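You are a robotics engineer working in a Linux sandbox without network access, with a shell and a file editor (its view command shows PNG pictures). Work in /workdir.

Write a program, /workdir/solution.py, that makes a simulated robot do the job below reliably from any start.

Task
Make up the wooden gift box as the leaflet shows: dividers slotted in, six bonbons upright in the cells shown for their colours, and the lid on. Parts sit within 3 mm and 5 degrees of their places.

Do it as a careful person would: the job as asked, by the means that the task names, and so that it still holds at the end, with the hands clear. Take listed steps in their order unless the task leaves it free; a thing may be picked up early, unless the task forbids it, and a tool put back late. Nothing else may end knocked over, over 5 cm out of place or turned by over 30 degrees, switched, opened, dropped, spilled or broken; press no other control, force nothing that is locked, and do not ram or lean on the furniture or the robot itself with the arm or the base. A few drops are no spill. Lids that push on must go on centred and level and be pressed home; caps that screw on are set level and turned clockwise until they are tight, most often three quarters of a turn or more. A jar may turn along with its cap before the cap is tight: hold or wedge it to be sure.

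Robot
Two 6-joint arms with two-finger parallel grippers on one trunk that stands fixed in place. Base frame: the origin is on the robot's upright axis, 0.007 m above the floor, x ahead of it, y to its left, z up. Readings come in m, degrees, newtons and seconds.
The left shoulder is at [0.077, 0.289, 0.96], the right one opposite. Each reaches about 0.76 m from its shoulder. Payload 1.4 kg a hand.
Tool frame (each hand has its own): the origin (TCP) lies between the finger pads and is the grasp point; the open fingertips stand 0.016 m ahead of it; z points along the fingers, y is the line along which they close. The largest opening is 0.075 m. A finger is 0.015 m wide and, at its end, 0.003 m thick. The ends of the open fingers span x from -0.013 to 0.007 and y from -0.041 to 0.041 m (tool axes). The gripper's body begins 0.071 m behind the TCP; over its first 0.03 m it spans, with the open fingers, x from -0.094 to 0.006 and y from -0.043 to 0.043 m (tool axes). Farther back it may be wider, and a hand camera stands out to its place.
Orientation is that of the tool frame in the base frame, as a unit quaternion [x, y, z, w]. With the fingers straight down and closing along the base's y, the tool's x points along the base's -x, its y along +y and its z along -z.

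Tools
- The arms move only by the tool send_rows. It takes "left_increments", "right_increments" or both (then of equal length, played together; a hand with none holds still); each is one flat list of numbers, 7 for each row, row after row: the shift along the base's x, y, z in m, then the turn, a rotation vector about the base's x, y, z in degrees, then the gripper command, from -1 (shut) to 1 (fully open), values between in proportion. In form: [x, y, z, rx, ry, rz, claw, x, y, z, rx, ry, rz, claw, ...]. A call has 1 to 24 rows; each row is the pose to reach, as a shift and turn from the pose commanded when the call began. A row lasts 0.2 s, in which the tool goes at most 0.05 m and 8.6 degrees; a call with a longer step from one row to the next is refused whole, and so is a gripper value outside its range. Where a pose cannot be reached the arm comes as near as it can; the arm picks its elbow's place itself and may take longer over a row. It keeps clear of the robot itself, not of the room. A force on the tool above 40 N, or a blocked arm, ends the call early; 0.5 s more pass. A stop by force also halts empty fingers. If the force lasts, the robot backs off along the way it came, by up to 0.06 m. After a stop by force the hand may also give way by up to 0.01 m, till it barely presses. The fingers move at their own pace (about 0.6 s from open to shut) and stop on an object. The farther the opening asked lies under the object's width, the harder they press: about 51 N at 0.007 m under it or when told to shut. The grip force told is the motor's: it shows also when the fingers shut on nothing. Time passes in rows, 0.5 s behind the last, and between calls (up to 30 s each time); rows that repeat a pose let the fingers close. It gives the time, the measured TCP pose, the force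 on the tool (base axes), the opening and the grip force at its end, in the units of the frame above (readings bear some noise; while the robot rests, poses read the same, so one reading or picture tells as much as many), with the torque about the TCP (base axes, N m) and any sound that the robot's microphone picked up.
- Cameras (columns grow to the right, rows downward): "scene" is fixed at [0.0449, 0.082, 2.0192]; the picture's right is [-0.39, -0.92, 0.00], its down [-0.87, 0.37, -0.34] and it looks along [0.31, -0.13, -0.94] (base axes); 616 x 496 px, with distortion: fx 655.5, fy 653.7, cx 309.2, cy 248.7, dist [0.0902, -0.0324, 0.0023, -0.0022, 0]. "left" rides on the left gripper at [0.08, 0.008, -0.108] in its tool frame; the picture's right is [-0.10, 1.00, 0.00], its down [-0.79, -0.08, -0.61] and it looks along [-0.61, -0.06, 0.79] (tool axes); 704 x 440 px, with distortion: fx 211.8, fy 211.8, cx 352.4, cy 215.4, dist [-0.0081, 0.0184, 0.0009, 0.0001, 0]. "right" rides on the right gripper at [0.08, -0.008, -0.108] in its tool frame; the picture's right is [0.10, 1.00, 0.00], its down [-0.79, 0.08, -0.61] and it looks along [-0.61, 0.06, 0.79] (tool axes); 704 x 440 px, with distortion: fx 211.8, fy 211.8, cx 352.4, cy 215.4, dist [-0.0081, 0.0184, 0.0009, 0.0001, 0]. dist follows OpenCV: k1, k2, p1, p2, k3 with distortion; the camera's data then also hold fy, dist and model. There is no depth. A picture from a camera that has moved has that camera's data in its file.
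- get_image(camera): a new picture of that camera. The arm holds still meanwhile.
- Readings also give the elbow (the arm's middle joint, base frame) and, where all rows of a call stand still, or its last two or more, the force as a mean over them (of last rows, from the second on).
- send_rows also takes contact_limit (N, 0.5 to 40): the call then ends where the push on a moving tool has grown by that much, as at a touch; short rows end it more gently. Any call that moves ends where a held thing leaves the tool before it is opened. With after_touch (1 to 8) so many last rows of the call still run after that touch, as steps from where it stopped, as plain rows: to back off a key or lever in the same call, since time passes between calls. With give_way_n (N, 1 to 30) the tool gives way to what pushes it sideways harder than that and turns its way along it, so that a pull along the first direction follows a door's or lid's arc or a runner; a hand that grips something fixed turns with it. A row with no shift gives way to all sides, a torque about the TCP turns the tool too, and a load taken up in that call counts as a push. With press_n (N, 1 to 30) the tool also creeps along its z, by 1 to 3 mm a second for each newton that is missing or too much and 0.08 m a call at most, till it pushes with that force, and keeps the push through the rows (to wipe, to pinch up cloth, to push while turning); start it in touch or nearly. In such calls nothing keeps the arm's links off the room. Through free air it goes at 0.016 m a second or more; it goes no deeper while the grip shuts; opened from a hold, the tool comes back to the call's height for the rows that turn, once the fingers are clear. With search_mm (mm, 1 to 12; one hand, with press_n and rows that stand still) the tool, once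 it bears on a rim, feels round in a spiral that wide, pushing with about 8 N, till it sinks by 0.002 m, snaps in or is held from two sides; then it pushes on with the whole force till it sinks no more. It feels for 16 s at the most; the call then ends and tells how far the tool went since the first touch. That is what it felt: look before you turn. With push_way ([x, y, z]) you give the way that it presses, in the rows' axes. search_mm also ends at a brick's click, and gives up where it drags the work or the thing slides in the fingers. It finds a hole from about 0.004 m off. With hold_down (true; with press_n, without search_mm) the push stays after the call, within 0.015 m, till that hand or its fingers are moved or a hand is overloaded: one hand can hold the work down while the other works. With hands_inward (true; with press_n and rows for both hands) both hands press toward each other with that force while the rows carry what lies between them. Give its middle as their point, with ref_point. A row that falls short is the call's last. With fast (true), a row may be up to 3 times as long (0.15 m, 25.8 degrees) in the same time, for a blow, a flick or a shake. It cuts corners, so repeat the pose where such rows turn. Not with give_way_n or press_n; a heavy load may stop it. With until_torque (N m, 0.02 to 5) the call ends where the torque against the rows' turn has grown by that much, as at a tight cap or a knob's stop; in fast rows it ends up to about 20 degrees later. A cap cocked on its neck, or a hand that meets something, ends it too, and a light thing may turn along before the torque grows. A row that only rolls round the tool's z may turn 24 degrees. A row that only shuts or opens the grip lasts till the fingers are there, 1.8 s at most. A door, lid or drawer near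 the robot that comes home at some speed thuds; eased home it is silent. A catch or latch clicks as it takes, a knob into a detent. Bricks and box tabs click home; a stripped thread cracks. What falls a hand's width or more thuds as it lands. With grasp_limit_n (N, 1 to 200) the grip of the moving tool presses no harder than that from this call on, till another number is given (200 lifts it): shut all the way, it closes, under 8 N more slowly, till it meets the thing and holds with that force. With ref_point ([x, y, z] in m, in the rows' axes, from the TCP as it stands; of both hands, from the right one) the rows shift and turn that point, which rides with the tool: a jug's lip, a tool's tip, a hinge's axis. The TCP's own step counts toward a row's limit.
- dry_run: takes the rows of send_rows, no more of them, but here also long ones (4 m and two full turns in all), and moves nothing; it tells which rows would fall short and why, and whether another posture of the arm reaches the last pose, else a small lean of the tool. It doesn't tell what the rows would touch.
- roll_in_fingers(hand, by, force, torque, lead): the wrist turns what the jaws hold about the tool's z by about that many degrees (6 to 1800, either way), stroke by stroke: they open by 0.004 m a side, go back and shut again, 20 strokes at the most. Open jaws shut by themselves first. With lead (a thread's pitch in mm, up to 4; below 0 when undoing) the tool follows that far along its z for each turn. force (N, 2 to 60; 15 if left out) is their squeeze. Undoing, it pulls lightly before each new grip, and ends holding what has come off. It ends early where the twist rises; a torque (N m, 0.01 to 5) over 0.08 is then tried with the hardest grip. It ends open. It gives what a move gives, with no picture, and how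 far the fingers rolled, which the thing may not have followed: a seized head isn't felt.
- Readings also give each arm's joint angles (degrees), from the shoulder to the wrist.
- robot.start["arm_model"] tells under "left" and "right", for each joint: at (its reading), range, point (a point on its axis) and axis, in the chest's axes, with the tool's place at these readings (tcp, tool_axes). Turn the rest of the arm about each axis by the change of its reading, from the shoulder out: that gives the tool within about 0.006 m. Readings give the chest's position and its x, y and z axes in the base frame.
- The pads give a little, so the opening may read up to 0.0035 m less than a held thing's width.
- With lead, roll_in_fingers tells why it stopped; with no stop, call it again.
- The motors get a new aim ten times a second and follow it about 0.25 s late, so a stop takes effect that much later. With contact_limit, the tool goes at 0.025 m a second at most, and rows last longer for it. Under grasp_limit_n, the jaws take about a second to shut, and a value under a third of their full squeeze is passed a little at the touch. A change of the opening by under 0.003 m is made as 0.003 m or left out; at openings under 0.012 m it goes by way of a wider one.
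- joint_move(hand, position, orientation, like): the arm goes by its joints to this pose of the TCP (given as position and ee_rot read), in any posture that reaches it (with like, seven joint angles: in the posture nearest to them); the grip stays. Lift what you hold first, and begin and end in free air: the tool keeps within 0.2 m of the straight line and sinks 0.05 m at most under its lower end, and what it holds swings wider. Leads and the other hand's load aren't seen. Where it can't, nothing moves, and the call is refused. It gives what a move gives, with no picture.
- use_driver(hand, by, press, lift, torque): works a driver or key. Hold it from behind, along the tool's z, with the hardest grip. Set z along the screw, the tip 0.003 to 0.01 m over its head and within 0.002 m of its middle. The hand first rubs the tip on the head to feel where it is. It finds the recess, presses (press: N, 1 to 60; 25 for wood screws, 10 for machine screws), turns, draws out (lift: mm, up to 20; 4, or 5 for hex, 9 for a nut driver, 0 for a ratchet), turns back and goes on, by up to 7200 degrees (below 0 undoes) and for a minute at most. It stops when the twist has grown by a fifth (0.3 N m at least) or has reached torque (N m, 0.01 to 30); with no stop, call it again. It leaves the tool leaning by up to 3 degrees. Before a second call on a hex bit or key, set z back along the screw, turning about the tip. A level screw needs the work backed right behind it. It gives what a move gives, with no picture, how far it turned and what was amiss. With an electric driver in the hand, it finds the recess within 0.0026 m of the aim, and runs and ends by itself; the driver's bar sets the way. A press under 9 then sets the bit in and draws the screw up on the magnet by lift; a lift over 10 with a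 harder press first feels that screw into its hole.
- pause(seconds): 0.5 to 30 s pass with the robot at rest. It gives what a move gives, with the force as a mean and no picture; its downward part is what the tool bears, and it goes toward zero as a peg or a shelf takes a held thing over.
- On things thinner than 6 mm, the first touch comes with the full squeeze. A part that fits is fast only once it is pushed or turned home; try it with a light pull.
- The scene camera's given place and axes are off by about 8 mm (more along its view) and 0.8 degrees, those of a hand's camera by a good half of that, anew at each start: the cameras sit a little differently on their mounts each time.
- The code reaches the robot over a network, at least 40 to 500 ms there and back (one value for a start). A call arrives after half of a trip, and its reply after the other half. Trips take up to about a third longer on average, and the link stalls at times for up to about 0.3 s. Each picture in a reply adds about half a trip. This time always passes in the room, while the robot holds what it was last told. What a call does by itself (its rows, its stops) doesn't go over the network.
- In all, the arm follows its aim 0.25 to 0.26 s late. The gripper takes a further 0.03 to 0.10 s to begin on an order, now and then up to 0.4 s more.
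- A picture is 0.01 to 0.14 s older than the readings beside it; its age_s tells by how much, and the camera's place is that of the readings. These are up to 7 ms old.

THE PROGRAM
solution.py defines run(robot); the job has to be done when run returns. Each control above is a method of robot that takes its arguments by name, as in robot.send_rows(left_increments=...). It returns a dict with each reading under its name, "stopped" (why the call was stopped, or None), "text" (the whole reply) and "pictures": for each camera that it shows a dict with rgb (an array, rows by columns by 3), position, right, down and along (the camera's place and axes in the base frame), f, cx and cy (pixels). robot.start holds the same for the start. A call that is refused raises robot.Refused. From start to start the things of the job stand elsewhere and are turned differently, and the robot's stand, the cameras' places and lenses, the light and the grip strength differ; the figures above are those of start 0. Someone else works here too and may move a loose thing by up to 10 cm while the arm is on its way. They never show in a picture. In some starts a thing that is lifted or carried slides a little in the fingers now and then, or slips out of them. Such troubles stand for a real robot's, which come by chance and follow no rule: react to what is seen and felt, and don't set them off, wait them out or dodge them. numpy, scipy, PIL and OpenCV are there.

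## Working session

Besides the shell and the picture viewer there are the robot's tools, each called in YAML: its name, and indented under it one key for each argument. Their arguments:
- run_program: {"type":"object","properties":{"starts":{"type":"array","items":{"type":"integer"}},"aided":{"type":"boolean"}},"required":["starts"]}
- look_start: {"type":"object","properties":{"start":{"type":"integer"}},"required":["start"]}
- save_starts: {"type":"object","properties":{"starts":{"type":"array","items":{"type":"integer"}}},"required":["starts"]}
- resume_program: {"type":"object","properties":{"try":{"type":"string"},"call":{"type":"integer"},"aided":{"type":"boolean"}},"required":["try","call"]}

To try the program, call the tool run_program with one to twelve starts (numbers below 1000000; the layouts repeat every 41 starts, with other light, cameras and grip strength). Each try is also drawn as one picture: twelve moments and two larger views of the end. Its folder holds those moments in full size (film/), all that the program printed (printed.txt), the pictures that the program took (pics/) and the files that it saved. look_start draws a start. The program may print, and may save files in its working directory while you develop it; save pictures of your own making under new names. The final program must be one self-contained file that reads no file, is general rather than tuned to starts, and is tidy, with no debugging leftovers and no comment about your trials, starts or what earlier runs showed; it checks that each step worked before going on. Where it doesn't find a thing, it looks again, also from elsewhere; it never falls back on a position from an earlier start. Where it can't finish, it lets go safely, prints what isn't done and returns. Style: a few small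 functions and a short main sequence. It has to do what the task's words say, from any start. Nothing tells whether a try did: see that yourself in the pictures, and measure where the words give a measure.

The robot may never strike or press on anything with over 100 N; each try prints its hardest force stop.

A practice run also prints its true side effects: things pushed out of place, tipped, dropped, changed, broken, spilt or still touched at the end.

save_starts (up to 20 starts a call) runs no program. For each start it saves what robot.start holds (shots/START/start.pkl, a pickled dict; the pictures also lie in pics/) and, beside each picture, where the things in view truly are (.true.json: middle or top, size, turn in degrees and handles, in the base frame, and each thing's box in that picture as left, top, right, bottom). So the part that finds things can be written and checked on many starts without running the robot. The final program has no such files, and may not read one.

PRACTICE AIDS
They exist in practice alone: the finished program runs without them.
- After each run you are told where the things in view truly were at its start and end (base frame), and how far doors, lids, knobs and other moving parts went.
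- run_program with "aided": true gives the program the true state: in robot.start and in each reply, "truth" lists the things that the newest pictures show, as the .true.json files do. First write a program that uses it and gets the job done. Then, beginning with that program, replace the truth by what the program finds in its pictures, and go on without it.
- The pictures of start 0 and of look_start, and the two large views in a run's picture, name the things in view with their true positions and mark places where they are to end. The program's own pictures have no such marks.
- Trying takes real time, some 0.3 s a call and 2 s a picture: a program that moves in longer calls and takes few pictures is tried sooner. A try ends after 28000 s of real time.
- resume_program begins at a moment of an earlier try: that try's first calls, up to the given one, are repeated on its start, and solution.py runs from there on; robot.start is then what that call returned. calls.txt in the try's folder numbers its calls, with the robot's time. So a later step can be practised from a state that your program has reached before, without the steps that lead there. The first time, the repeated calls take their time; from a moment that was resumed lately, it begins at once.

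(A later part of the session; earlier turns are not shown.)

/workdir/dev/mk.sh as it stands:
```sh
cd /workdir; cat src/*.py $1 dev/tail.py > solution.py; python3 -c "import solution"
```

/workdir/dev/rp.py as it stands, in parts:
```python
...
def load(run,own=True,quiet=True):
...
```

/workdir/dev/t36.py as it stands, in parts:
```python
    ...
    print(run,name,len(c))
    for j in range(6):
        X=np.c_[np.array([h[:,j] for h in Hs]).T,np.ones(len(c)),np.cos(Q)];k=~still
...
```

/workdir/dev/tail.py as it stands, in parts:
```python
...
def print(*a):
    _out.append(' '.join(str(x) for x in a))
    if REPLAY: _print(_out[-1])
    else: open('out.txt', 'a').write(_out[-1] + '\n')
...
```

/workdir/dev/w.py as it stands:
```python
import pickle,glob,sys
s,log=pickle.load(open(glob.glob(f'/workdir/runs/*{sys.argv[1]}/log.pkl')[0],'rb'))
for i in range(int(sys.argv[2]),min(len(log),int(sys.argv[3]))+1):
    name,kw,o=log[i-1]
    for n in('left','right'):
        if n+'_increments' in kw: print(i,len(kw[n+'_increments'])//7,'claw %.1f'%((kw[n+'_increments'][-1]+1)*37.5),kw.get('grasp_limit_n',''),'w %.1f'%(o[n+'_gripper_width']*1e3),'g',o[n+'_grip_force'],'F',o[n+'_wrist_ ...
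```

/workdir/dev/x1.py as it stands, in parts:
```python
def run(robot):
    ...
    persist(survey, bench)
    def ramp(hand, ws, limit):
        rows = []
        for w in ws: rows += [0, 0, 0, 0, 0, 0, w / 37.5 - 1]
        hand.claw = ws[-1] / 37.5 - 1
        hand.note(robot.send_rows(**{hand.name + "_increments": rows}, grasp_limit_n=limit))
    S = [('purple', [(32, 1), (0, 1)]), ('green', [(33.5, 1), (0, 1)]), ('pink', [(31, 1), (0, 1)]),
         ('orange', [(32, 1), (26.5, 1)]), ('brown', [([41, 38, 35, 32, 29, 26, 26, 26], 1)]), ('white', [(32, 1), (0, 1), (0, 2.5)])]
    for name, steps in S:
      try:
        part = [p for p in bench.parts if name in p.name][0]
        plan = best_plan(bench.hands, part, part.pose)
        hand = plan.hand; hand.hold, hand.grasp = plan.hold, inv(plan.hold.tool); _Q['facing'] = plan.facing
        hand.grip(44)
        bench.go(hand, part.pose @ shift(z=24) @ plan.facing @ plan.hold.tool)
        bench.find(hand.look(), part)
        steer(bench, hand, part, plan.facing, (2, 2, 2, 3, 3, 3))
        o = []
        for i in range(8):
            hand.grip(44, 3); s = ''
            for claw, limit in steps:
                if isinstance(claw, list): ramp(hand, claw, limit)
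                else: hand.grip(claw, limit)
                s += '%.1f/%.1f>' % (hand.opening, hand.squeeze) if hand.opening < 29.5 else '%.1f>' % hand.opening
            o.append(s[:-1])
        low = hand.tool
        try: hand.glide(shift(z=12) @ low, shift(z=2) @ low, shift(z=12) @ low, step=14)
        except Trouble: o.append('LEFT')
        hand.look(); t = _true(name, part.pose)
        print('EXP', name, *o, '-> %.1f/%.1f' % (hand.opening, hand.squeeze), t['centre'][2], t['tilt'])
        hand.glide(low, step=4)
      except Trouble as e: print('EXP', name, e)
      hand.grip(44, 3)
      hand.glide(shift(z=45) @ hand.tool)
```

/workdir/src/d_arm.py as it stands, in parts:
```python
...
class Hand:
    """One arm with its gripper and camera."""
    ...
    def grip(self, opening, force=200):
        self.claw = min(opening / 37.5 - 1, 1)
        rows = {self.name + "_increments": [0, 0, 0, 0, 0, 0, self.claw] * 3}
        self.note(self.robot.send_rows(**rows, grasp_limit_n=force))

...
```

run_program:
  starts: [77,62,83,86,90,100,104,111,112,119]
  aided: true

```text
start 77: the program ran to its end; ended at 360 s after 164 calls; force stops 0; side effects: bonbon matcha is still touched; picture: runs/025_start77/film.png
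truly, at the start (base frame, m): wooden gift box middle [0.414, 0.019, 0.756], turned -95.0 degrees; long divider middle [0.494, 0.287, 0.757], turned 29.0 degrees; short divider middle [0.514, 0.252, 0.757], turned 29.0 degrees; short divider middle [0.533, 0.218, 0.757], turned 29.0 degrees; brown bonbon middle [0.493, -0.136, 0.752], turned 96.0 degrees; purple bonbon middle [0.551, -0.13, 0.752], turned 96.0 degrees; green bonbon middle [0.556, -0.188, 0.752], turned 96.0 degrees; orange bonbon middle [0.608, -0.125, 0.752], turned 96.0 degrees; pink bonbon middle [0.614, -0.182, 0.752], turned 96.0 degrees; white bonbon middle [0.672, -0.177, 0.752], turned 96.0 degrees; gift box lid middle [0.597, 0.019, 0.75], turned -99.0 degrees; slat rack middle [0.514, 0.252, 0.745], turned -61.0 degrees; yellow bonbon middle [0.498, -0.193, 0.752], turned 96.0 degrees
truly, at the end (base frame, m): wooden gift box middle [0.408, 0.028, 0.756], turned -94.0 degrees; long divider middle [0.408, 0.029, 0.75], turned -94.0 degrees; short divider middle [0.407, 0.006, 0.75], turned -4.0 degrees; short divider middle [0.409, 0.051, 0.75], turned -4.0 degrees; brown bonbon middle [0.493, -0.136, 0.752], turned 96.0 degrees; purple bonbon middle [0.551, -0.13, 0.752], turned 96.0 degrees; green bonbon middle [0.275, -0.426, 0.929], turned 92.0 degrees; orange bonbon middle [0.608, -0.125, 0.752], turned 96.0 degrees; pink bonbon middle [0.614, -0.182, 0.752], turned 96.0 degrees; white bonbon middle [0.672, -0.177, 0.752], turned 96.0 degrees; gift box lid middle [0.597, 0.019, 0.75], turned -99.0 degrees; slat rack middle [0.514, 0.252, 0.745], turned -62.0 degrees; yellow bonbon middle [0.498, -0.193, 0.752], turned 96.0 degrees
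 bonbon, brown bonbon, pink bonbon, orange bonbon, white bonbon, purple bonbon, lid
END calls 164 pics 61 t 359.5 cpu 15

start 62: the program ran to its end; ended at 944 s after 356 calls; force stops 0; side effects: none; picture: runs/025_start62/film.png
truly, at the start (base frame, m): wooden gift box middle [0.373, 0.094, 0.769], turned 37.0 degrees; long divider middle [0.317, 0.327, 0.77], turned 3.0 degrees; short divider middle [0.319, 0.287, 0.77], turned 3.0 degrees; short divider middle [0.322, 0.247, 0.77], turned 3.0 degrees; brown bonbon middle [0.235, -0.054, 0.766], turned 90.0 degrees; purple bonbon middle [0.293, -0.055, 0.766], turned 90.0 degrees; green bonbon middle [0.292, -0.113, 0.766], turned 90.0 degrees; orange bonbon middle [0.351, -0.055, 0.766], turned 90.0 degrees; pink bonbon middle [0.35, -0.113, 0.766], turned 90.0 degrees; white bonbon middle [0.408, -0.113, 0.766], turned 90.0 degrees; gift box lid middle [0.5, 0.276, 0.764], turned -90.0 degrees; yellow bonbon middle [0.234, -0.112, 0.766], turned 90.0 degrees; slat rack middle [0.319, 0.287, 0.758], turned -87.0 degrees; bonbon dish middle [0.322, -0.084, 0.753], turned -90.0 degrees; blue bonbon middle [0.409, -0.055, 0.766], turned 90.0 degrees; gift box leaflet middle [0.696, 0.055, 0.882], turned -83.0 degrees
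truly, at the end (base frame, m): wooden gift box middle [0.36, 0.096, 0.769], turned 37.0 degrees; gift box lid middle [0.36, 0.095, 0.797], turned 37.0 degrees; slat rack middle [0.319, 0.287, 0.758], turned -87.0 degrees; yellow bonbon middle [0.234, -0.112, 0.766], turned 90.0 degrees; bonbon dish middle [0.322, -0.084, 0.753], turned -90.0 degrees; blue bonbon middle [0.409, -0.055, 0.766], turned 90.0 degrees
Trying again: the brown bonbon is not where it was
END calls 356 pics 115 t 943.7 cpu 24

start 83: the program ran to its end; ended at 668 s after 297 calls; force stops 0; side effects: bonbon vanilla is still touched; picture: runs/025_start83/film.png
truly, at the start (base frame, m): wooden gift box middle [0.577, -0.031, 0.757], turned 49.0 degrees; long divider middle [0.397, 0.133, 0.758], turned -5.0 degrees; short divider middle [0.394, 0.093, 0.758], turned -5.0 degrees; short divider middle [0.391, 0.053, 0.758], turned -5.0 degrees; brown bonbon middle [0.399, -0.257, 0.753], turned 92.0 degrees; purple bonbon middle [0.457, -0.255, 0.753], turned 92.0 degrees; green bonbon middle [0.458, -0.313, 0.753], turned 92.0 degrees; orange bonbon middle [0.515, -0.254, 0.753], turned 92.0 degrees; pink bonbon middle [0.516, -0.312, 0.753], turned 92.0 degrees; white bonbon middle [0.574, -0.31, 0.753], turned 92.0 degrees; gift box lid middle [0.607, 0.164, 0.751], turned -2.0 degrees; yellow bonbon middle [0.4, -0.315, 0.753], turned 92.0 degrees; bonbon dish middle [0.486, -0.284, 0.741], turned -88.0 degrees; blue bonbon middle [0.572, -0.252, 0.753], turned 92.0 degrees; slat rack middle [0.394, 0.093, 0.746], turned -95.0 degrees
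truly, at the end (base frame, m): wooden gift box middle [0.463, -0.053, 0.757], turned 2.0 degrees; long divider middle [0.463, -0.053, 0.751], turned 2.0 degrees; short divider middle [0.441, -0.054, 0.751], turned 92.0 degrees; short divider middle [0.485, -0.053, 0.751], turned 92.0 degrees; brown bonbon middle [0.462, -0.031, 0.754], turned 95.0 degrees; purple bonbon middle [0.457, -0.255, 0.753], turned 92.0 degrees; green bonbon middle [0.507, -0.03, 0.754], turned 99.0 degrees; orange bonbon middle [0.507, -0.074, 0.754], turned 94.0 degrees; pink bonbon middle [0.418, -0.033, 0.754], turned 95.0 degrees; white bonbon middle [0.315, -0.409, 0.938], turned 95.0 degrees; gift box lid middle [0.607, 0.164, 0.751], turned -2.0 degrees; yellow bonbon middle [0.4, -0.315, 0.753], turned 92.0 degrees; bonbon dish middle [0.486, -0.284, 0.741], turned -88.0 degrees; blue bonbon middle [0.572, -0.252, 0.753], turned 92.0 degrees; slat rack middle [0.394, 0.094, 0.746], turned -94.0 degrees
take the white bonbon to its place. Not in place: white bonbon, purple bonbon, lid
END calls 297 pics 105 t 667.8 cpu 24

start 86: the program ran to its end; ended at 665 s after 305 calls; force stops 0; side effects: bonbon vanilla is still touched; picture: runs/025_start86/film.png
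truly, at the start (base frame, m): wooden gift box middle [0.562, -0.027, 0.755], turned 174.0 degrees; long divider middle [0.451, 0.264, 0.756], turned 6.0 degrees; short divider middle [0.455, 0.224, 0.756], turned 6.0 degrees; short divider middle [0.459, 0.184, 0.756], turned 6.0 degrees; brown bonbon middle [0.35, -0.123, 0.752], turned 86.0 degrees; purple bonbon middle [0.407, -0.127, 0.752], turned 86.0 degrees; green bonbon middle [0.403, -0.185, 0.752], turned 86.0 degrees; orange bonbon middle [0.465, -0.131, 0.752], turned 86.0 degrees; pink bonbon middle [0.461, -0.189, 0.752], turned 86.0 degrees; white bonbon middle [0.519, -0.193, 0.752], turned 86.0 degrees; gift box lid middle [0.61, 0.178, 0.749], turned -120.0 degrees; yellow bonbon middle [0.345, -0.181, 0.752], turned 86.0 degrees; bonbon dish middle [0.434, -0.158, 0.739], turned -94.0 degrees; slat rack middle [0.455, 0.224, 0.744], turned -84.0 degrees; blue bonbon middle [0.523, -0.136, 0.752], turned 86.0 degrees
truly, at the end (base frame, m): wooden gift box middle [0.423, 0.021, 0.755], turned -88.0 degrees; long divider middle [0.422, 0.021, 0.749], turned -88.0 degrees; short divider middle [0.423, -0.002, 0.749], turned 2.0 degrees; short divider middle [0.422, 0.043, 0.749], turned 2.0 degrees; brown bonbon middle [0.4, 0.021, 0.753], turned -1.0 degrees; purple bonbon middle [0.407, -0.127, 0.752], turned 86.0 degrees; green bonbon middle [0.399, 0.066, 0.753], turned 175.0 degrees; orange bonbon middle [0.444, 0.066, 0.753], turned 179.0 degrees; pink bonbon middle [0.402, -0.024, 0.753], turned 178.0 degrees; white bonbon middle [0.301, -0.416, 0.931], turned 87.0 degrees; gift box lid middle [0.61, 0.178, 0.749], turned -120.0 degrees; yellow bonbon middle [0.345, -0.181, 0.752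], turned 86.0 degrees; slat rack middle [0.455, 0.224, 0.744], turned -84.0 degrees; bonbon dish middle [0.434, -0.158, 0.739], turned -94.0 degrees; blue bonbon middle [0.523, -0.136, 0.752], turned 86.0 degrees
take the white bonbon to its place. Not in place: white bonbon, purple bonbon, lid
END calls 305 pics 103 t 664.8 cpu 22

start 90: the program ran to its end; ended at 967 s after 440 calls; force stops 0; side effects: none; picture: runs/025_start90/film.png
truly, at the start (base frame, m): wooden gift box middle [0.486, 0.084, 0.759], turned 103.0 degrees; long divider middle [0.417, 0.318, 0.76], turned 9.0 degrees; short divider middle [0.424, 0.279, 0.76], turned 9.0 degrees; short divider middle [0.43, 0.239, 0.76], turned 9.0 degrees; brown bonbon middle [0.474, -0.076, 0.755], turned 80.0 degrees; purple bonbon middle [0.532, -0.087, 0.755], turned 80.0 degrees; green bonbon middle [0.521, -0.144, 0.755], turned 80.0 degrees; orange bonbon middle [0.589, -0.097, 0.755], turned 80.0 degrees; pink bonbon middle [0.578, -0.154, 0.755], turned 80.0 degrees; white bonbon middle [0.635, -0.165, 0.755], turned 80.0 degrees; gift box lid middle [0.562, 0.304, 0.753], turned -93.0 degrees; slat rack middle [0.424, 0.279, 0.748], turned -81.0 degrees; yellow bonbon middle [0.464, -0.133, 0.755], turned 80.0 degrees
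truly, at the end (base frame, m): wooden gift box middle [0.4, 0.069, 0.759], turned 96.0 degrees; gift box lid middle [0.4, 0.068, 0.787], turned -84.0 degrees; slat rack middle [0.424, 0.277, 0.748], turned -81.0 degrees; yellow bonbon middle [0.464, -0.133, 0.755], turned 80.0 degrees; bonbon dish middle [0.555, -0.12, 0.743], turned -100.0 degrees
END calls 440 pics 145 t 966.8 cpu 21

start 100: the program ran to its end; ended at 394 s after 182 calls; force stops 0; side effects: bonbon matcha is still touched; picture: runs/025_start100/film.png
truly, at the start (base frame, m): wooden gift box middle [0.614, 0.002, 0.769], turned 139.0 degrees; long divider middle [0.415, 0.164, 0.77], turned -22.0 degrees; short divider middle [0.4, 0.127, 0.77], turned -22.0 degrees; short divider middle [0.385, 0.09, 0.77], turned -22.0 degrees; brown bonbon middle [0.44, -0.156, 0.765], turned 92.0 degrees; purple bonbon middle [0.498, -0.155, 0.765], turned 92.0 degrees; green bonbon middle [0.499, -0.213, 0.765], turned 92.0 degrees; orange bonbon middle [0.556, -0.153, 0.765], turned 92.0 degrees; pink bonbon middle [0.557, -0.211, 0.765], turned 92.0 degrees; white bonbon middle [0.615, -0.209, 0.765], turned 92.0 degrees; gift box lid middle [0.564, 0.214, 0.763], turned 71.0 degrees; yellow bonbon middle [0.441, -0.214, 0.765], turned 92.0 degrees; slat rack middle [0.4, 0.127, 0.758], turned -112.0 degrees
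truly, at the end (base frame, m): wooden gift box middle [0.447, -0.007, 0.769], turned -165.0 degrees; long divider middle [0.446, -0.007, 0.763], turned 15.0 degrees; short divider middle [0.468, -0.001, 0.763], turned -74.0 degrees; short divider middle [0.425, -0.013, 0.763], turned -74.0 degrees; brown bonbon middle [0.44, -0.156, 0.765], turned 92.0 degrees; purple bonbon middle [0.498, -0.155, 0.765], turned 92.0 degrees; green bonbon middle [0.301, -0.406, 0.935], turned 92.0 degrees; orange bonbon middle [0.556, -0.153, 0.765], turned 92.0 degrees; pink bonbon middle [0.557, -0.211, 0.765], turned 92.0 degrees; white bonbon middle [0.615, -0.209, 0.765], turned 92.0 degrees; gift box lid middle [0.564, 0.214, 0.763], turned 71.0 degrees; yellow bonbon middle [0.441, -0.214, 0.765], turned 92.0 degrees; slat rack middle [0.401, 0.127, 0.758], turned -112.0 degrees; bonbon dish middle [0.528, -0.183, 0.753], turned -88.0 degrees; price rail middle [0.638, 0.6, 0.775], turned 6.0 degrees; blue bonbon middle [0.614, -0.151, 0.765], turned 92.0 degrees
 bonbon, brown bonbon, pink bonbon, orange bonbon, white bonbon, purple bonbon, lid
END calls 182 pics 67 t 394.1 cpu 18

start 104: the program ran to its end; ended at 208 s after 93 calls; force stops 0; side effects: none; picture: runs/025_start104/film.png
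truly, at the start (base frame, m): wooden gift box middle [0.462, -0.053, 0.755], turned 89.0 degrees; long divider middle [0.427, 0.164, 0.756], turned 0.0 degrees; short divider middle [0.428, 0.124, 0.756], turned 0.0 degrees; short divider middle [0.428, 0.084, 0.756], turned 0.0 degrees; brown bonbon middle [0.409, -0.187, 0.752], turned 86.0 degrees; purple bonbon middle [0.466, -0.191, 0.752], turned 86.0 degrees; green bonbon middle [0.463, -0.249, 0.752], turned 86.0 degrees; orange bonbon middle [0.524, -0.195, 0.752], turned 86.0 degrees; pink bonbon middle [0.521, -0.253, 0.752], turned 86.0 degrees; white bonbon middle [0.578, -0.256, 0.752], turned 86.0 degrees; gift box lid middle [0.647, 0.104, 0.75], turned -109.0 degrees; yellow bonbon middle [0.405, -0.245, 0.752], turned 86.0 degrees; slat rack middle [0.428, 0.124, 0.744], turned -90.0 degrees; bonbon dish middle [0.493, -0.222, 0.739], turned -94.0 degrees
truly, at the end (base frame, m): wooden gift box middle [0.462, -0.049, 0.755], turned 89.0 degrees; long divider middle [0.462, -0.049, 0.749], turned -91.0 degrees; short divider middle [0.462, -0.071, 0.749], turned 0.0 degrees; short divider middle [0.428, 0.083, 0.756], turned 0.0 degrees; brown bonbon middle [0.409, -0.187, 0.752], turned 86.0 degrees; purple bonbon middle [0.466, -0.191, 0.752], turned 86.0 degrees; green bonbon middle [0.463, -0.249, 0.752], turned 86.0 degrees; orange bonbon middle [0.524, -0.195, 0.752], turned 86.0 degrees; pink bonbon middle [0.521, -0.253, 0.752], turned 86.0 degrees; white bonbon middle [0.578, -0.256, 0.752], turned 86.0 degrees; gift box lid middle [0.647, 0.104, 0.75], turned -109.0 degrees; bonbon dish middle [0.493, -0.222, 0.739], turned -94.0 degrees; blue bonbon middle [0.582, -0.199, 0.752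], turned 86.0 degrees; yellow bonbon middle [0.405, -0.245, 0.752], turned 86.0 degrees; slat rack middle [0.428, 0.123, 0.744], turned -90.0 degrees; gift box leaflet middle [0.833, -0.064, 0.868], turned -100.0 degrees
n bonbon, brown bonbon, pink bonbon, orange bonbon, white bonbon, purple bonbon, lid
END calls 84 pics 28 t 208.2 cpu 17

start 111: the program ran to its end; ended at 459 s after 203 calls; force stops 0; side effects: bonbon matcha is still touched; picture: runs/025_start111/film.png
truly, at the start (base frame, m): wooden gift box middle [0.46, 0.113, 0.761], turned 129.0 degrees; long divider middle [0.488, 0.343, 0.762], turned 16.0 degrees; short divider middle [0.499, 0.305, 0.762], turned 16.0 degrees; short divider middle [0.51, 0.267, 0.762], turned 16.0 degrees; brown bonbon middle [0.454, -0.083, 0.758], turned 92.0 degrees; purple bonbon middle [0.512, -0.081, 0.758], turned 92.0 degrees; green bonbon middle [0.513, -0.139, 0.758], turned 92.0 degrees; orange bonbon middle [0.569, -0.079, 0.758], turned 92.0 degrees; pink bonbon middle [0.571, -0.137, 0.758], turned 92.0 degrees; white bonbon middle [0.629, -0.135, 0.758], turned 92.0 degrees; gift box lid middle [0.639, 0.259, 0.756], turned -93.0 degrees; slat rack middle [0.499, 0.305, 0.75], turned -74.0 degrees; yellow bonbon middle [0.455, -0.141, 0.758], turned 92.0 degrees
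truly, at the end (base frame, m): wooden gift box middle [0.404, 0.113, 0.761], turned 91.0 degrees; long divider middle [0.404, 0.113, 0.755], turned -89.0 degrees; short divider middle [0.404, 0.091, 0.755], turned 2.0 degrees; short divider middle [0.403, 0.136, 0.755], turned 2.0 degrees; brown bonbon middle [0.454, -0.083, 0.758], turned 92.0 degrees; purple bonbon middle [0.512, -0.081, 0.758], turned 92.0 degrees; green bonbon middle [0.295, 0.422, 0.937], turned 179.0 degrees; orange bonbon middle [0.569, -0.079, 0.758], turned 92.0 degrees; pink bonbon middle [0.571, -0.137, 0.758], turned 92.0 degrees; white bonbon middle [0.629, -0.135, 0.758], turned 92.0 degrees; gift box lid middle [0.639, 0.259, 0.756], turned -93.0 degrees; slat rack middle [0.499, 0.308, 0.75], turned -74.0 degrees; yellow bonbon middle [0.455, -0.141, 0.758], turned 92.0 degrees; bonbon dish middle [0.541, -0.109, 0.745], turned -88.0 degrees
 bonbon, brown bonbon, pink bonbon, orange bonbon, white bonbon, purple bonbon, lid
END calls 203 pics 73 t 459.3 cpu 19

start 112: the program ran to its end; ended at 845 s after 359 calls; force stops 0; side effects: bonbon dark is still touched; picture: runs/025_start112/film.png
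truly, at the start (base frame, m): wooden gift box middle [0.393, 0.025, 0.756], turned 18.0 degrees; long divider middle [0.289, 0.291, 0.757], turned -6.0 degrees; short divider middle [0.285, 0.252, 0.757], turned -6.0 degrees; short divider middle [0.281, 0.212, 0.757], turned -6.0 degrees; brown bonbon middle [0.273, -0.135, 0.752], turned 91.0 degrees; purple bonbon middle [0.331, -0.133, 0.752], turned 91.0 degrees; green bonbon middle [0.332, -0.191, 0.752], turned 91.0 degrees; orange bonbon middle [0.389, -0.132, 0.752], turned 91.0 degrees; pink bonbon middle [0.39, -0.19, 0.752], turned 91.0 degrees; white bonbon middle [0.448, -0.189, 0.752], turned 91.0 degrees; gift box lid middle [0.46, 0.282, 0.75], turned -121.0 degrees; bonbon dish middle [0.361, -0.162, 0.74], turned -89.0 degrees; yellow bonbon middle [0.274, -0.193, 0.752], turned 91.0 degrees; blue bonbon middle [0.447, -0.131, 0.752], turned 91.0 degrees; slat rack middle [0.285, 0.252, 0.745], turned -96.0 degrees; gift box leaflet middle [0.681, 0.057, 0.869], turned -90.0 degrees
truly, at the end (base frame, m): wooden gift box middle [0.377, 0.027, 0.756], turned 21.0 degrees; long divider middle [0.377, 0.027, 0.75], turned 21.0 degrees; short divider middle [0.356, 0.019, 0.75], turned -68.0 degrees; short divider middle [0.397, 0.035, 0.75], turned -69.0 degrees; brown bonbon middle [0.289, -0.42, 0.939], turned 144.0 degrees; purple bonbon middle [0.343, -0.01, 0.753], turned 110.0 degrees; green bonbon middle [0.411, 0.063, 0.753], turned 106.0 degrees; orange bonbon middle [0.426, 0.023, 0.753], turned 107.0 degrees; pink bonbon middle [0.325, 0.031, 0.753], turned 106.0 degrees; white bonbon middle [0.386, 0.007, 0.753], turned 107.0 degrees; gift box lid middle [0.46, 0.282, 0.75],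 turned -121.0 degrees; slat rack middle [0.285, 0.252, 0.745], turned -97.0 degrees; yellow bonbon middle [0.274, -0.193, 0.752], turned 91.0 degrees; bonbon dish middle [0.361, -0.162, 0.74], turned -89.0 degrees; blue bonbon middle [0.447, -0.131, 0.752], turned 91.0 degrees; price rail middle [0.569, 0.623, 0.762], turned 2.0 degrees
opping, as the brown bonbon is nowhere to be seen. Not in place: brown bonbon, lid
END calls 359 pics 125 t 844.7 cpu 28

start 119: the program ran to its end; ended at 393 s after 169 calls; force stops 0; side effects: none; picture: runs/025_start119/film.png
truly, at the start (base frame, m): wooden gift box middle [0.409, -0.071, 0.768], turned -41.0 degrees; long divider middle [0.53, 0.154, 0.769], turned 0.0 degrees; short divider middle [0.53, 0.114, 0.769], turned 0.0 degrees; short divider middle [0.531, 0.074, 0.769], turned 0.0 degrees; brown bonbon middle [0.36, -0.238, 0.765], turned 85.0 degrees; purple bonbon middle [0.418, -0.243, 0.765], turned 85.0 degrees; green bonbon middle [0.412, -0.301, 0.765], turned 85.0 degrees; orange bonbon middle [0.476, -0.249, 0.765], turned 85.0 degrees; pink bonbon middle [0.47, -0.306, 0.765], turned 85.0 degrees; white bonbon middle [0.528, -0.312, 0.765], turned 85.0 degrees; gift box lid middle [0.61, -0.077, 0.763], turned 67.0 degrees; yellow bonbon middle [0.355, -0.296, 0.765], turned 85.0 degrees; bonbon dish middle [0.444, -0.275, 0.752], turned -95.0 degrees; blue bonbon middle [0.533, -0.254, 0.765], turned 85.0 degrees; slat rack middle [0.53, 0.114, 0.757], turned -90.0 degrees
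truly, at the end (base frame, m): wooden gift box middle [0.378, 0.112, 0.768], turned -90.0 degrees; long divider middle [0.378, 0.112, 0.762], turned -90.0 degrees; short divider middle [0.378, 0.09, 0.762], turned 1.0 degrees; short divider middle [0.378, 0.134, 0.762], turned 11.0 degrees; brown bonbon middle [0.36, -0.238, 0.765], turned 85.0 degrees; purple bonbon middle [0.418, -0.243, 0.765], turned 85.0 degrees; green bonbon middle [0.349, 0.144, 0.772], turned 170.0 degrees; orange bonbon middle [0.476, -0.249, 0.765], turned 85.0 degrees; pink bonbon middle [0.47, -0.306, 0.765], turned 85.0 degrees; white bonbon middle [0.528, -0.312, 0.765], turned 85.0 degrees; gift box lid middle [0.61, -0.077, 0.763], turned 67.0 degrees; yellow bonbon middle [0.355, -0.296, 0.765], turned 85.0 degrees; bonbon dish middle [0.444, -0.275, 0.752], turned -95.0 degrees; blue bonbon middle [0.533, -0.254, 0.765], turned 85.0 degrees; slat rack middle [0.531, 0.112, 0.757], turned -91.0 degrees
 bonbon, brown bonbon, pink bonbon, orange bonbon, white bonbon, purple bonbon, lid
END calls 169 pics 60 t 392.8 cpu 16
```

```bash
cd /workdir && dev/b 025 | cut -c1-260
```

```text
025_start100 CARRY box [619 -6 138] [460 -20 14]; lo71 0.0/0.0; sh101 0.0/0.4; sh129 0.3/0.6; gr158 inf/47.1 TILT20; Stopping, as the green bonbon is nowhere to be seen. Not in 
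025_start104 #48reach; lo49 0.0/1.0; #75reach; !row 1 steps farther than a row can; nothin#75; #76reach; !row 1 steps farther than a row can; nothin#76; #77reach; !row 1 steps farther than a row can; nothin#77; #78reach; !row 1 steps farther than a row can; no
025_start111 CARRY box [460 108 128] [410 100 89]; lo60 0.0/0.0; sh86 0.6/1.6; sh112 0.3/1.0; gr145 2.2/2.4; gr180 inf/49.6 TILT19; Stopping, as the green bonbon is nowhere to be seen. Not in 
025_start112 lo45 0.0/0.0; sh70 0.3/0.6; sh94 0.3/0.2; gr127 1.1/1.2; br157 2.1/1.9; pi184 3.2/2.6; pi214 2.2/1.8; or239 0.6/0.5; wh263 1.1/1.3; pu286 0.6/0.6; lo290 0.3/0.0; sh292 0.3/0.3; sh295 0.3/0.8; gr300 1.1/1.0; br305 2.5/2.3; br336 inf/50.6 TILT19; St
025_start119 CARRY box [419 -68 138] [390 110 89]; lo62 0.0/0.0; sh88 0.9/0.2; sh114 0.6/1.0; gr146 inf/14.0 TILT53; Stopping, as the green bonbon is nowhere to be seen. Not in 
025_start62 lo46 0.0/1.0; sh72 0.6/0.3; sh99 0.0/1.1; gr125 1.8/1.5; !brown is not where it was#134; br164 3.3/2.9; br196 1.6/2.0; pi221 1.9/2.1; or248 0.5/0.1; wh273 0.9/0.6; pu295 0.5/1.1; lo300 0.0/0.0; sh303 0.6/0.8; sh306 0.0/0.5; gr308 1.4/2.1; br310 1.6
025_start77 lo49 0.0/0.0; sh78 0.0/1.7; sh103 0.0/1.0; !green is not where it was#108; gr141 inf/48.7 TILT25; Stopping, as the green bonbon is nowhere to be seen. Not in 
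025_start83 CARRY box [570 -49 46] [460 -60 0]; lo70 0.3/0.0; sh99 0.6/1.2; sh124 0.0/0.3; gr155 2.6/2.4; gr184 0.6/0.4; br206 1.0/0.6; pi227 0.7/0.2; or251 1.2/1.2; wh273 inf/47.1 TILT20; Stopping, as no hand can take the white bonbon to its place.
025_start86 CARRY box [565 -32 -6] [430 10 -90]; lo73 0.0/1.0; sh102 0.0/1.8; sh127 0.0/0.3; gr153 1.5/1.7; br185 2.8/2.2; br212 1.6/1.9; pi235 1.0/1.4; or266 0.5/0.2; wh292 inf/47.5 TILT20; Stopping, as no hand can take the white bonbon to its place.
025_start90 CARRY box [493 82 102] [410 60 89]; lo66 0.0/1.0; sh93 0.0/1.3; sh120 0.0/0.4; gr146 2.3/2.4; gr170 0.9/1.0; br196 0.7/1.6; pi219 0.5/0.9; or250 3.0/2.5; or271 1.1/1.3; wh302 1.1/1.1; pu324 0.9/0.4; lo328 0.0/1.0; sh330 0.3/0.9; sh333 0.6/1.1; gr33
```

```bash
cd /workdir && python3 dev/w.py 025_start100 148 158; python3 dev/w.py 025_start77 133 141;  python3 dev/w.py 025_start83 265 273; python3 dev/w.py 025_start86 284 292; python3 dev/w.py 025_start119 136 146; python3 dev/w.py 025_start111 172 180; dev/s 025_start100 140 158 | cut -c1-130; dev/s 025_start119 130 146 | cut -c1-130; grep -n -m8 -E "reach|Trying|PICK" runs/025_start104/out.txt | cut -c1-420
```

```text
149 11 claw 0.0  w 28.5 g 2.1 F [-0.6, 0.4, 1.0] z 785.0
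151 3 claw 30.5 1 w 28.8 g 2.7 F [-0.3, 0.2, 0.1] z 783.6
152 3 claw 30.8 1 w 28.8 g 1.8 F [-0.2, 0.5, -0.1] z 783.6
153 3 claw 30.8 1 w 28.8 g 2.0 F [0.3, 0.3, -0.1] z 783.6
154 10 claw 30.8  w 28.8 g 1.1 F [0.1, 0.1, -2.1] z 824.8
156 18 claw 30.8  w 28.8 g 1.7 F [1.5, -0.1, 0.2] z 826.6
157 17 claw 30.8  w 28.8 g 1.7 F [0.8, 0.3, 0.3] z 826.6
134 3 claw 30.4 1 w 28.6 g 2.0 F [0.9, -0.2, 0.7] z 764.4
135 3 claw 30.6 1 w 28.6 g 1.5 F [0.1, -0.5, 0.1] z 764.4
136 3 claw 30.6 1 w 28.6 g 2.0 F [-0.1, 0.0, 0.2] z 764.4
137 10 claw 30.6  w 28.6 g 1.2 F [-0.3, 0.0, -0.7] z 805.1
139 24 claw 30.6  w 28.6 g 1.6 F [-2.6, -3.0, -0.5] z 807.8
140 23 claw 30.6  w 28.6 g 1.7 F [1.9, 1.8, -0.6] z 806.5
266 14 claw 0.0  w 28.1 g 2.1 F [-1.0, -0.3, -0.4] z 776.0
268 3 claw 30.4 1 w 31.3 g 0.1 F [-0.3, -0.3, 0.8] z 774.9
269 10 claw 30.4  w 28.6 g 1.1 F [-0.2, 0.1, -1.7] z 815.1
271 20 claw 30.4  w 28.6 g 1.5 F [-2.0, -1.7, 0.4] z 816.7
272 19 claw 30.4  w 28.6 g 1.6 F [2.1, 2.4, -0.1] z 814.9
285 3 claw 30.4 1 w 28.7 g 0.0 F [-0.4, -0.9, 1.0] z 773.4
286 3 claw 30.7 1 w 28.7 g 0.8 F [0.3, -0.6, -0.8] z 773.3
287 3 claw 30.7 1 w 28.7 g 0.7 F [0.1, 0.5, 0.9] z 773.3
288 10 claw 30.7  w 28.7 g 0.4 F [-0.3, 0.2, -1.0] z 813.9
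290 13 claw 30.7  w 28.7 g 0.1 F [-1.9, -3.1, 0.9] z 815.3
291 12 claw 30.7  w 28.7 g 0.4 F [0.0, 0.0, -0.5] z 814.4
137 12 claw 0.0  w 28.3 g 2.1 F [-1.4, -1.0, 0.6] z 784.7
139 3 claw 30.4 1 w 29.0 g 1.6 F [2.3, 3.8, 2.1] z 784.5
140 3 claw 31.0 1 w 31.5 g 0.0 F [1.6, 1.7, 0.7] z 782.9
141 10 claw 31.0  w 28.7 g 0.0 F [2.5, 3.1, 0.6] z 827.2
143 17 claw 31.0  w 31.8 g 0.1 F [1.7, 0.8, 0.2] z 895.4
144 17 claw 31.0  w 30.8 g 0.1 F [-1.4, 0.3, -0.8] z 946.2
145 21 claw 19.0  w 18.9 g 0.1 F [-1.2, 1.4, 0.0] z 828.1
172 11 claw 0.0  w 28.3 g 1.9 F [-0.7, 0.8, 0.5] z 773.0
174 3 claw 30.4 1 w 28.6 g 1.1 F [-0.8, -0.5, -0.7] z 772.1
175 3 claw 30.6 1 w 28.6 g 0.5 F [0.1, 0.1, 0.8] z 772.1
176 3 claw 30.6 1 w 28.6 g 1.1 F [-0.1, -0.5, 0.0] z 772.1
177 10 claw 30.6  w 28.6 g 0.4 F [0.8, 0.5, -1.9] z 814.7
179 18 claw 30.6  w 28.6 g 0.1 F [-2.0, 1.0, 0.5] z 817.2
 #142 [2.4 2.2 52.4 -0.4 0.3 0.4] T[1.9 2.8 52.5] 1 q 0.99 0.95 slid [-0.1 -0.1 -0.2] F-1 w28.5
 #144 [0.8 -0.7 22.5 -3.7 0.1 -0.0] T[0.1 0.2 22.5] 4 q 0.97 0.95 slid [-0.1 -0.1 -0.2] F0 w28.5
 #146 [-0.6 -1.3 2.8 -3.8 0.3 0.1] T[-1.1 -0.6 2.5] 4 q 0.98 0.00 slid [-0.1 -0.1 -0.2] F0 w28.5
 #148 [1.0 -0.5 3.2 -3.7 0.1 0.1] T[0.1 0.2 2.5] 4 q 0.99 0.00 slid [-0.1 -0.1 -0.2] F1 w28.5
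 #150 [-0.6 -0.0 1.9 -3.7 0.2 0.3] T[-0.8 0.4 1.5] 4 q 1.00 0.00 slid [-0.1 -0.1 -0.2] F1 w28.5
 #158 box [54.4 -20.3 49.2 12.8 16.6 -74.8] q 0.89 F [1 0 0] z 0.9
 SEAT #158 green bonbon inf [10.4 12.3] T[-11.5 45.7 43.5] 20 0.24
Stopping, as the green bonbon is nowhere to be seen.0 Not in place: green bonbon, brown bonbon, pink bonbon, orange bonbon, w
END calls 182 pics 67 t 394.1 cpu 18
 #130 [-0.5 2.4 21.2 3.7 0.6 0.1] T[0.0 1.8 21.5] 3 q 1.00 0.95 slid [-0.1 -0.0 -0.0] F1 w28.3
 #132 [-1.0 1.6 20.5 3.9 0.4 0.0] T[-1.0 0.8 20.5] 3 q 1.00 0.90 slid [-0.1 -0.0 -0.0] F0 w28.3
 #134 [1.5 -0.6 5.6 3.8 0.1 0.0] T[2.0 -1.3 5.5] 3 q 1.00 0.95 slid [-0.1 -0.0 -0.0] F1 w28.3
 #136 [-1.4 1.1 0.5 4.1 0.3 0.0] T[-1.0 -0.2 0.5] 2 q 0.99 0.00 slid [-0.1 -0.0 -0.0] F0 w28.3
 #138 [0.3 -0.0 3.6 4.0 0.2 0.0] T[1.0 -1.2 4.5] 2 q 1.00 0.00 slid [-0.1 -0.0 -0.0] F1 w28.3
 #146 box [13.8 3.1 59.0 25.8 7.4 -147.9] q 1.00 F [-1 1 0] z 0.2
 SEAT #146 green bonbon inf [-18.5 5.1] T[-12.4 6.6 6.5] 53 0.46
Stopping, as the green bonbon is nowhere to be seen.0 Not in place: green bonbon, brown bonbon, pink bonbon, orange bonbon, w
END calls 169 pics 60 t 392.8 cpu 16
2: PICK #22 long divider left at [432.6 163.8 743.4] tilt 20 yaw 0 to yaw -91
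11:   #48 TEXT ["left hand out of reach, approached as far as the arm can: row 1 (row 1: the arm can't take that pose from this posture; short by 0.002 m and 3.0 degrees)", "left joints allow a turn about the tool's z of: [0.0, -80.0]"]
14: PICK #49 short divider left at [433.  124.6 744.3] tilt 25 yaw 0 to yaw 0
24:   #75 TEXT ["left hand out of reach, approached as far as the arm can: row 4 (row 4: the arm can't take that pose from this posture; short by 0.009 m and 0.0 degrees)", "left joints allow a turn about the tool's z of: [0.0, -70.0]"]
25:Trying again: row 1 steps farther than a row can; nothing moved
27:   #76 TEXT ["left hand out of reach, approached as far as the arm can: row 1 (row 1: the arm can't take that pose from this posture; short by 0.006 m and 0.0 degrees)", "left joints allow a turn about the tool's z of: [0.0, 0.0]"]
28:Trying again: row 1 steps farther than a row can; nothing moved
30:   #77 TEXT ["left hand out of reach, approached as far as the arm can: row 1 (row 1: the arm can't take that pose from this posture; short by 0.005 m and 0.0 degrees)", "left joints allow a turn about the tool's z of: [0.0, -70.0]"]
```

```bash
cd /workdir && cat > dev/t51.py <<'EOF'
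import pickle, sys, glob, numpy as np
for d in sorted(sum([glob.glob('runs/%s*' % r) for r in sys.argv[1:]], [])):
    st, log = pickle.load(open(d + '/log.pkl', 'rb')); out = []
    for h in ('left', 'right'):
        S = [((kw[h + '_increments'][-1] + 1) * 37.5, o[h + '_gripper_width'] * 1e3) for n, kw, o in log if n == 'send_rows' and h + '_increments' in kw]
        for i in range(1, len(S) - 3):
            if S[i - 1][0] < 27 and 24 < S[i - 1][1] < 30 and 29 < S[i][0] < 34:
                out.append('%.1f' % S[i - 1][1] + ''.join((' [%.1f]' % S[j][0] if S[j][0] != S[j - 1][0] else ',') + '%.1f' % S[j][1] for j in range(i, i + 4) if 29 < S[j][0] < 34))
    print(d[5:], ' | '.join(out[:6]))
EOF
python3 dev/t51.py 020_start4 020_start5 020_start62 025_start62 025_start90 025_start112 025_start86
cat > dev/x2.py <<'EOF'


def run(robot):
    h = Hand(robot, 'right', -1)
    for limit in (1, 200):
        for seq in ([44, 32, 32, 32, 33, 33, 34, 34, 35, 36, 37, 38, 39, 40, 39, 38, 37, 36, 35, 34, 33, 32, 31, 30], [20, 30, 30, 20, 30.4, 30.4, 20, 30.8, 30.8, 20, 31.2, 31.2, 20, 31.6, 31.6, 20, 32, 32]):
            o = []
            for w in seq:
                h.grip(w, limit); o.append('%g:%.1f' % (w, h.opening))
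            print('EXP', limit, *o)
EOF
sh dev/mk.sh dev/x2.py
```

```text
020_start44 27.3 [29.8]30.2,30.2,30.2,30.2 | 27.1 [29.6]30.0,30.0,30.0,30.0 | 27.3 [29.8]30.2,30.2,30.2,30.2 | 27.3 [29.8]30.2,30.2,30.2,30.2 | 26.9 [29.4]29.8,29.8,29.8,29.8
020_start47 27.5 [30.0]30.3,30.3,30.3,30.3 | 27.5 [30.0]30.3,30.6,30.6,30.6 | 26.9 [29.4]30.3,30.3,30.3,30.3 | 27.2 [29.7]30.3,30.3,30.3,30.3 | 27.5 [30.0]30.6,30.6,30.6,30.6 | 27.2 [29.7]30.3,30.3,30.3,30.3
020_start52 27.3 [29.8]30.4,30.4,30.4,30.4 | 27.3 [29.8]30.4,30.4,30.4 | 27.5 [30.0]30.4,30.4,30.4,30.4 | 27.5 [30.0]30.4,30.4,30.4,30.4 | 27.5 [30.0]30.4,30.4,30.4,30.4 | 27.1 [29.6]29.9,29.9,29.9,29.9
020_start54 26.6 [29.1]29.7,29.7,29.7,29.7 | 27.4 [29.9]30.5,30.5,30.5,30.5 | 27.4 [29.9]30.5,30.5,30.5,30.5 | 27.4 [29.9]30.5,30.5,30.5,30.5 | 27.2 [29.7]30.2,30.2,30.2,30.2 | 27.2 [29.7]30.2,30.2,30.2,30.2
020_start57 27.4 [29.9]30.4,30.4,30.4,30.4 | 27.0 [29.5]30.0,30.0,30.0,30.0 | 26.8 [29.3]29.5,29.5,29.5,29.5 | 27.4 [29.9]30.4,30.4,30.4,30.4 | 26.8 [29.3]29.8,29.8,29.8,29.8 | 26.8 [29.3]29.8,29.8,29.8,29.8
020_start62 26.6 [29.1]29.2,29.2,29.2,29.2
025_start112 28.3 [30.4]28.6 [30.6]30.9,30.9,30.9 | 28.3 [30.4]28.8 [30.8]31.5,29.0,31.5 | 27.1 [30.4]30.0,30.0,30.0,30.0 | 28.3 [30.4]28.8 [30.8]31.5,31.5,30.7 | 27.1 [30.4]30.0,30.0,30.0,30.0 | 28.6 [30.6]31.3,28.6,28.6,28.3
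025_start62 27.8 [30.4]30.0,30.0,30.0,30.0 | 27.8 [30.4]30.7,30.7,30.7,30.7 | 28.5 [30.5]29.2 [31.2]31.4,31.4,31.4 | 28.9 [30.9]31.8,31.8,31.8,31.8 | 28.1 [30.4]28.9 [30.9]31.4,31.4,28.5 | 28.1 [30.4]30.7,30.7,30.7,30.7
025_start86 28.2 [30.4]29.2 [31.2]31.6,31.6,31.6 | 28.7 [30.7]28.7,28.9 [30.9]28.9,28.9 | 28.4 [30.4]30.8,30.8,30.8,30.8 | 27.5 [30.4]30.6,30.6,30.6 | 28.1 [30.4]30.9,30.9,30.9,30.9 | 28.4 [30.4]28.7 [30.7]28.7,28.7,28.7
025_start90 27.6 [30.4]30.6,30.6,30.6,30.6 | 27.9 [30.4]30.9,30.9,30.9,30.9 | 28.3 [30.4]30.7,30.7,30.7,30.7 | 28.2 [30.4]31.3,31.2,30.2,30.2 | 27.0 [30.4]30.0,30.0,30.0,30.0 | 28.2 [30.4]28.3,31.5,30.4,28.2
```

run_program:
  starts: [100]
  aided: true

```text
start 100: the program ran to its end; ended at 111 s after 84 calls; force stops 0; side effects: none; picture: runs/026_start100/film.png
truly, at the start (base frame, m): wooden gift box middle [0.614, 0.002, 0.769], turned 139.0 degrees; long divider middle [0.415, 0.164, 0.77], turned -22.0 degrees; short divider middle [0.4, 0.127, 0.77], turned -22.0 degrees; short divider middle [0.385, 0.09, 0.77], turned -22.0 degrees; brown bonbon middle [0.44, -0.156, 0.765], turned 92.0 degrees; purple bonbon middle [0.498, -0.155, 0.765], turned 92.0 degrees; green bonbon middle [0.499, -0.213, 0.765], turned 92.0 degrees; orange bonbon middle [0.556, -0.153, 0.765], turned 92.0 degrees; pink bonbon middle [0.557, -0.211, 0.765], turned 92.0 degrees; white bonbon middle [0.615, -0.209, 0.765], turned 92.0 degrees; gift box lid middle [0.564, 0.214, 0.763], turned 71.0 degrees; yellow bonbon middle [0.441, -0.214, 0.765], turned 92.0 degrees; slat rack middle [0.4, 0.127, 0.758], turned -112.0 degrees
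truly, at the end (base frame, m): wooden gift box middle [0.614, 0.002, 0.769], turned 139.0 degrees; long divider middle [0.415, 0.164, 0.77], turned -22.0 degrees; short divider middle [0.4, 0.127, 0.77], turned -22.0 degrees; short divider middle [0.385, 0.09, 0.77], turned -22.0 degrees; brown bonbon middle [0.44, -0.156, 0.765], turned 92.0 degrees; purple bonbon middle [0.498, -0.155, 0.765], turned 92.0 degrees; green bonbon middle [0.499, -0.213, 0.765], turned 92.0 degrees; orange bonbon middle [0.556, -0.153, 0.765], turned 92.0 degrees; pink bonbon middle [0.557, -0.211, 0.765], turned 92.0 degrees; white bonbon middle [0.615, -0.209, 0.765], turned 92.0 degrees; gift box lid middle [0.564, 0.214, 0.763], turned 71.0 degrees; yellow bonbon middle [0.441, -0.214, 0.765], turned 92.0 degrees; slat rack middle [0.4, 0.127, 0.758], turned -112.0 degrees
8:30.7 20:19.8 31.2:30.7 31.2:30.7 20:19.8 31.6:31.7 31.6:31.7 20:19.8 32:31.7 32:31.7
END calls 84 pics 0 t 110.9 cpu 0
```

```bash
cd /workdir && grep -h EXP runs/026*/out.txt
```

```text
EXP 1 44:41.9 32:30.1 32:30.1 32:29.8 33:32.6 33:32.6 34:32.6 34:32.6 35:35.8 36:35.8 37:35.8 38:37.8 39:37.8 40:37.8 39:37.8 38:37.8 37:34.9 36:34.6 35:34.6 34:33.6 33:32.6 32:31.7 31:30.7 30:29.8
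EXP 1 20:19.8 30:29.8 30:29.8 20:19.8 30.4:30.7 30.4:30.7 20:17.6 30.8:30.7 30.8:30.7 20:17.6 31.2:30.7 31.2:30.7 20:18.6 31.6:31.7 31.6:31.7 20:18.6 32:31.7 32:31.7
EXP 200 44:43.8 32:31.7 32:31.7 32:31.7 33:31.7 33:31.7 34:34.6 34:34.6 35:34.6 36:34.6 37:37.8 38:37.8 39:37.8 40:40.6 39:40.6 38:37.8 37:37.8 36:37.8 35:34.6 34:34.6 33:34.6 32:31.7 31:31.7 30:31.7
EXP 200 20:19.8 30:29.8 30:29.8 20:19.8 30.4:30.7 30.4:30.7 20:19.8 30.8:30.7 30.8:30.7 20:19.8 31.2:30.7 31.2:30.7 20:19.8 31.6:31.7 31.6:31.7 20:19.8 32:31.7 32:31.7
```

```bash
cd /workdir && python3 - <<'EOF'
s = open('dev/x1.py').read()
a, b = s.index('    S = ['), s.index('    for name, steps')
s = s[:a] + '''    S = [(n, [(32, 1), (0, 1), (w, l1), (w, l), (w, l), (w, l)]) for n, w, l1, l in (('purple', 30.4, 1, 200), ('green', 30.4, 1, 200), ('pink', 30.4, 5, 5), ('orange', 30.0, 1, 200), ('white', 30.4, 20, 20))]
''' + s[b:]
s = s.replace("'%.1f/%.1f>' % (hand.opening, hand.squeeze) if hand.opening < 29.5 else ", "").replace("'-> %.1f/%.1f' % (hand.opening, hand.squeeze), ", "").replace('range(8)', 'range(6)').replace('hand.grip(44, 3)', 'hand.grip(44)')
open('dev/x1.py', 'w').write(s)
EOF
sh dev/mk.sh dev/x1.py
```

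```text
(no output)
```

run_program:
  starts: [86]
  aided: true

```text
start 86: the program ran to its end; ended at 432 s after 282 calls; force stops 0; side effects: none; picture: runs/027_start86/film.png
truly, at the start (base frame, m): wooden gift box middle [0.562, -0.027, 0.755], turned 174.0 degrees; long divider middle [0.451, 0.264, 0.756], turned 6.0 degrees; short divider middle [0.455, 0.224, 0.756], turned 6.0 degrees; short divider middle [0.459, 0.184, 0.756], turned 6.0 degrees; brown bonbon middle [0.35, -0.123, 0.752], turned 86.0 degrees; purple bonbon middle [0.407, -0.127, 0.752], turned 86.0 degrees; green bonbon middle [0.403, -0.185, 0.752], turned 86.0 degrees; orange bonbon middle [0.465, -0.131, 0.752], turned 86.0 degrees; pink bonbon middle [0.461, -0.189, 0.752], turned 86.0 degrees; white bonbon middle [0.519, -0.193, 0.752], turned 86.0 degrees; gift box lid middle [0.61, 0.178, 0.749], turned -120.0 degrees; yellow bonbon middle [0.345, -0.181, 0.752], turned 86.0 degrees; bonbon dish middle [0.434, -0.158, 0.739], turned -94.0 degrees; slat rack middle [0.455, 0.224, 0.744], turned -84.0 degrees; blue bonbon middle [0.523, -0.136, 0.752], turned 86.0 degrees
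truly, at the end (base frame, m): wooden gift box middle [0.562, -0.027, 0.755], turned 174.0 degrees; long divider middle [0.451, 0.264, 0.756], turned 6.0 degrees; short divider middle [0.455, 0.224, 0.756], turned 6.0 degrees; short divider middle [0.459, 0.184, 0.756], turned 6.0 degrees; brown bonbon middle [0.35, -0.123, 0.752], turned 86.0 degrees; purple bonbon middle [0.408, -0.128, 0.752], turned 83.0 degrees; green bonbon middle [0.405, -0.185, 0.752], turned 86.0 degrees; orange bonbon middle [0.465, -0.13, 0.752], turned 86.0 degrees; pink bonbon middle [0.461, -0.188, 0.752], turned 86.0 degrees; white bonbon middle [0.52, -0.193, 0.752], turned 86.0 degrees; gift box lid middle [0.61, 0.178, 0.749], turned -120.0 degrees; blue bonbon middle [0.523, -0.136, 0.752], turned 86.0 degrees; bonbon dish middle [0.434, -0.158, 0.739], turned -94.0 degrees; yellow bonbon middle [0.345, -0.181, 0.752], turned 86.0 degrees; slat rack middle [0.455, 0.224, 0.744], turned -84.0 degrees; gift box leaflet middle [0.836, 0.017, 0.868], turned -104.0 degrees
>30.8>30.8>30.8 31.6>28.1>31.1>31.1>31.1>31.1 32.1>28.6>31.5>31.5>31.5>31.5 0.752 0
END calls 282 pics 25 t 431.6 cpu 11
```

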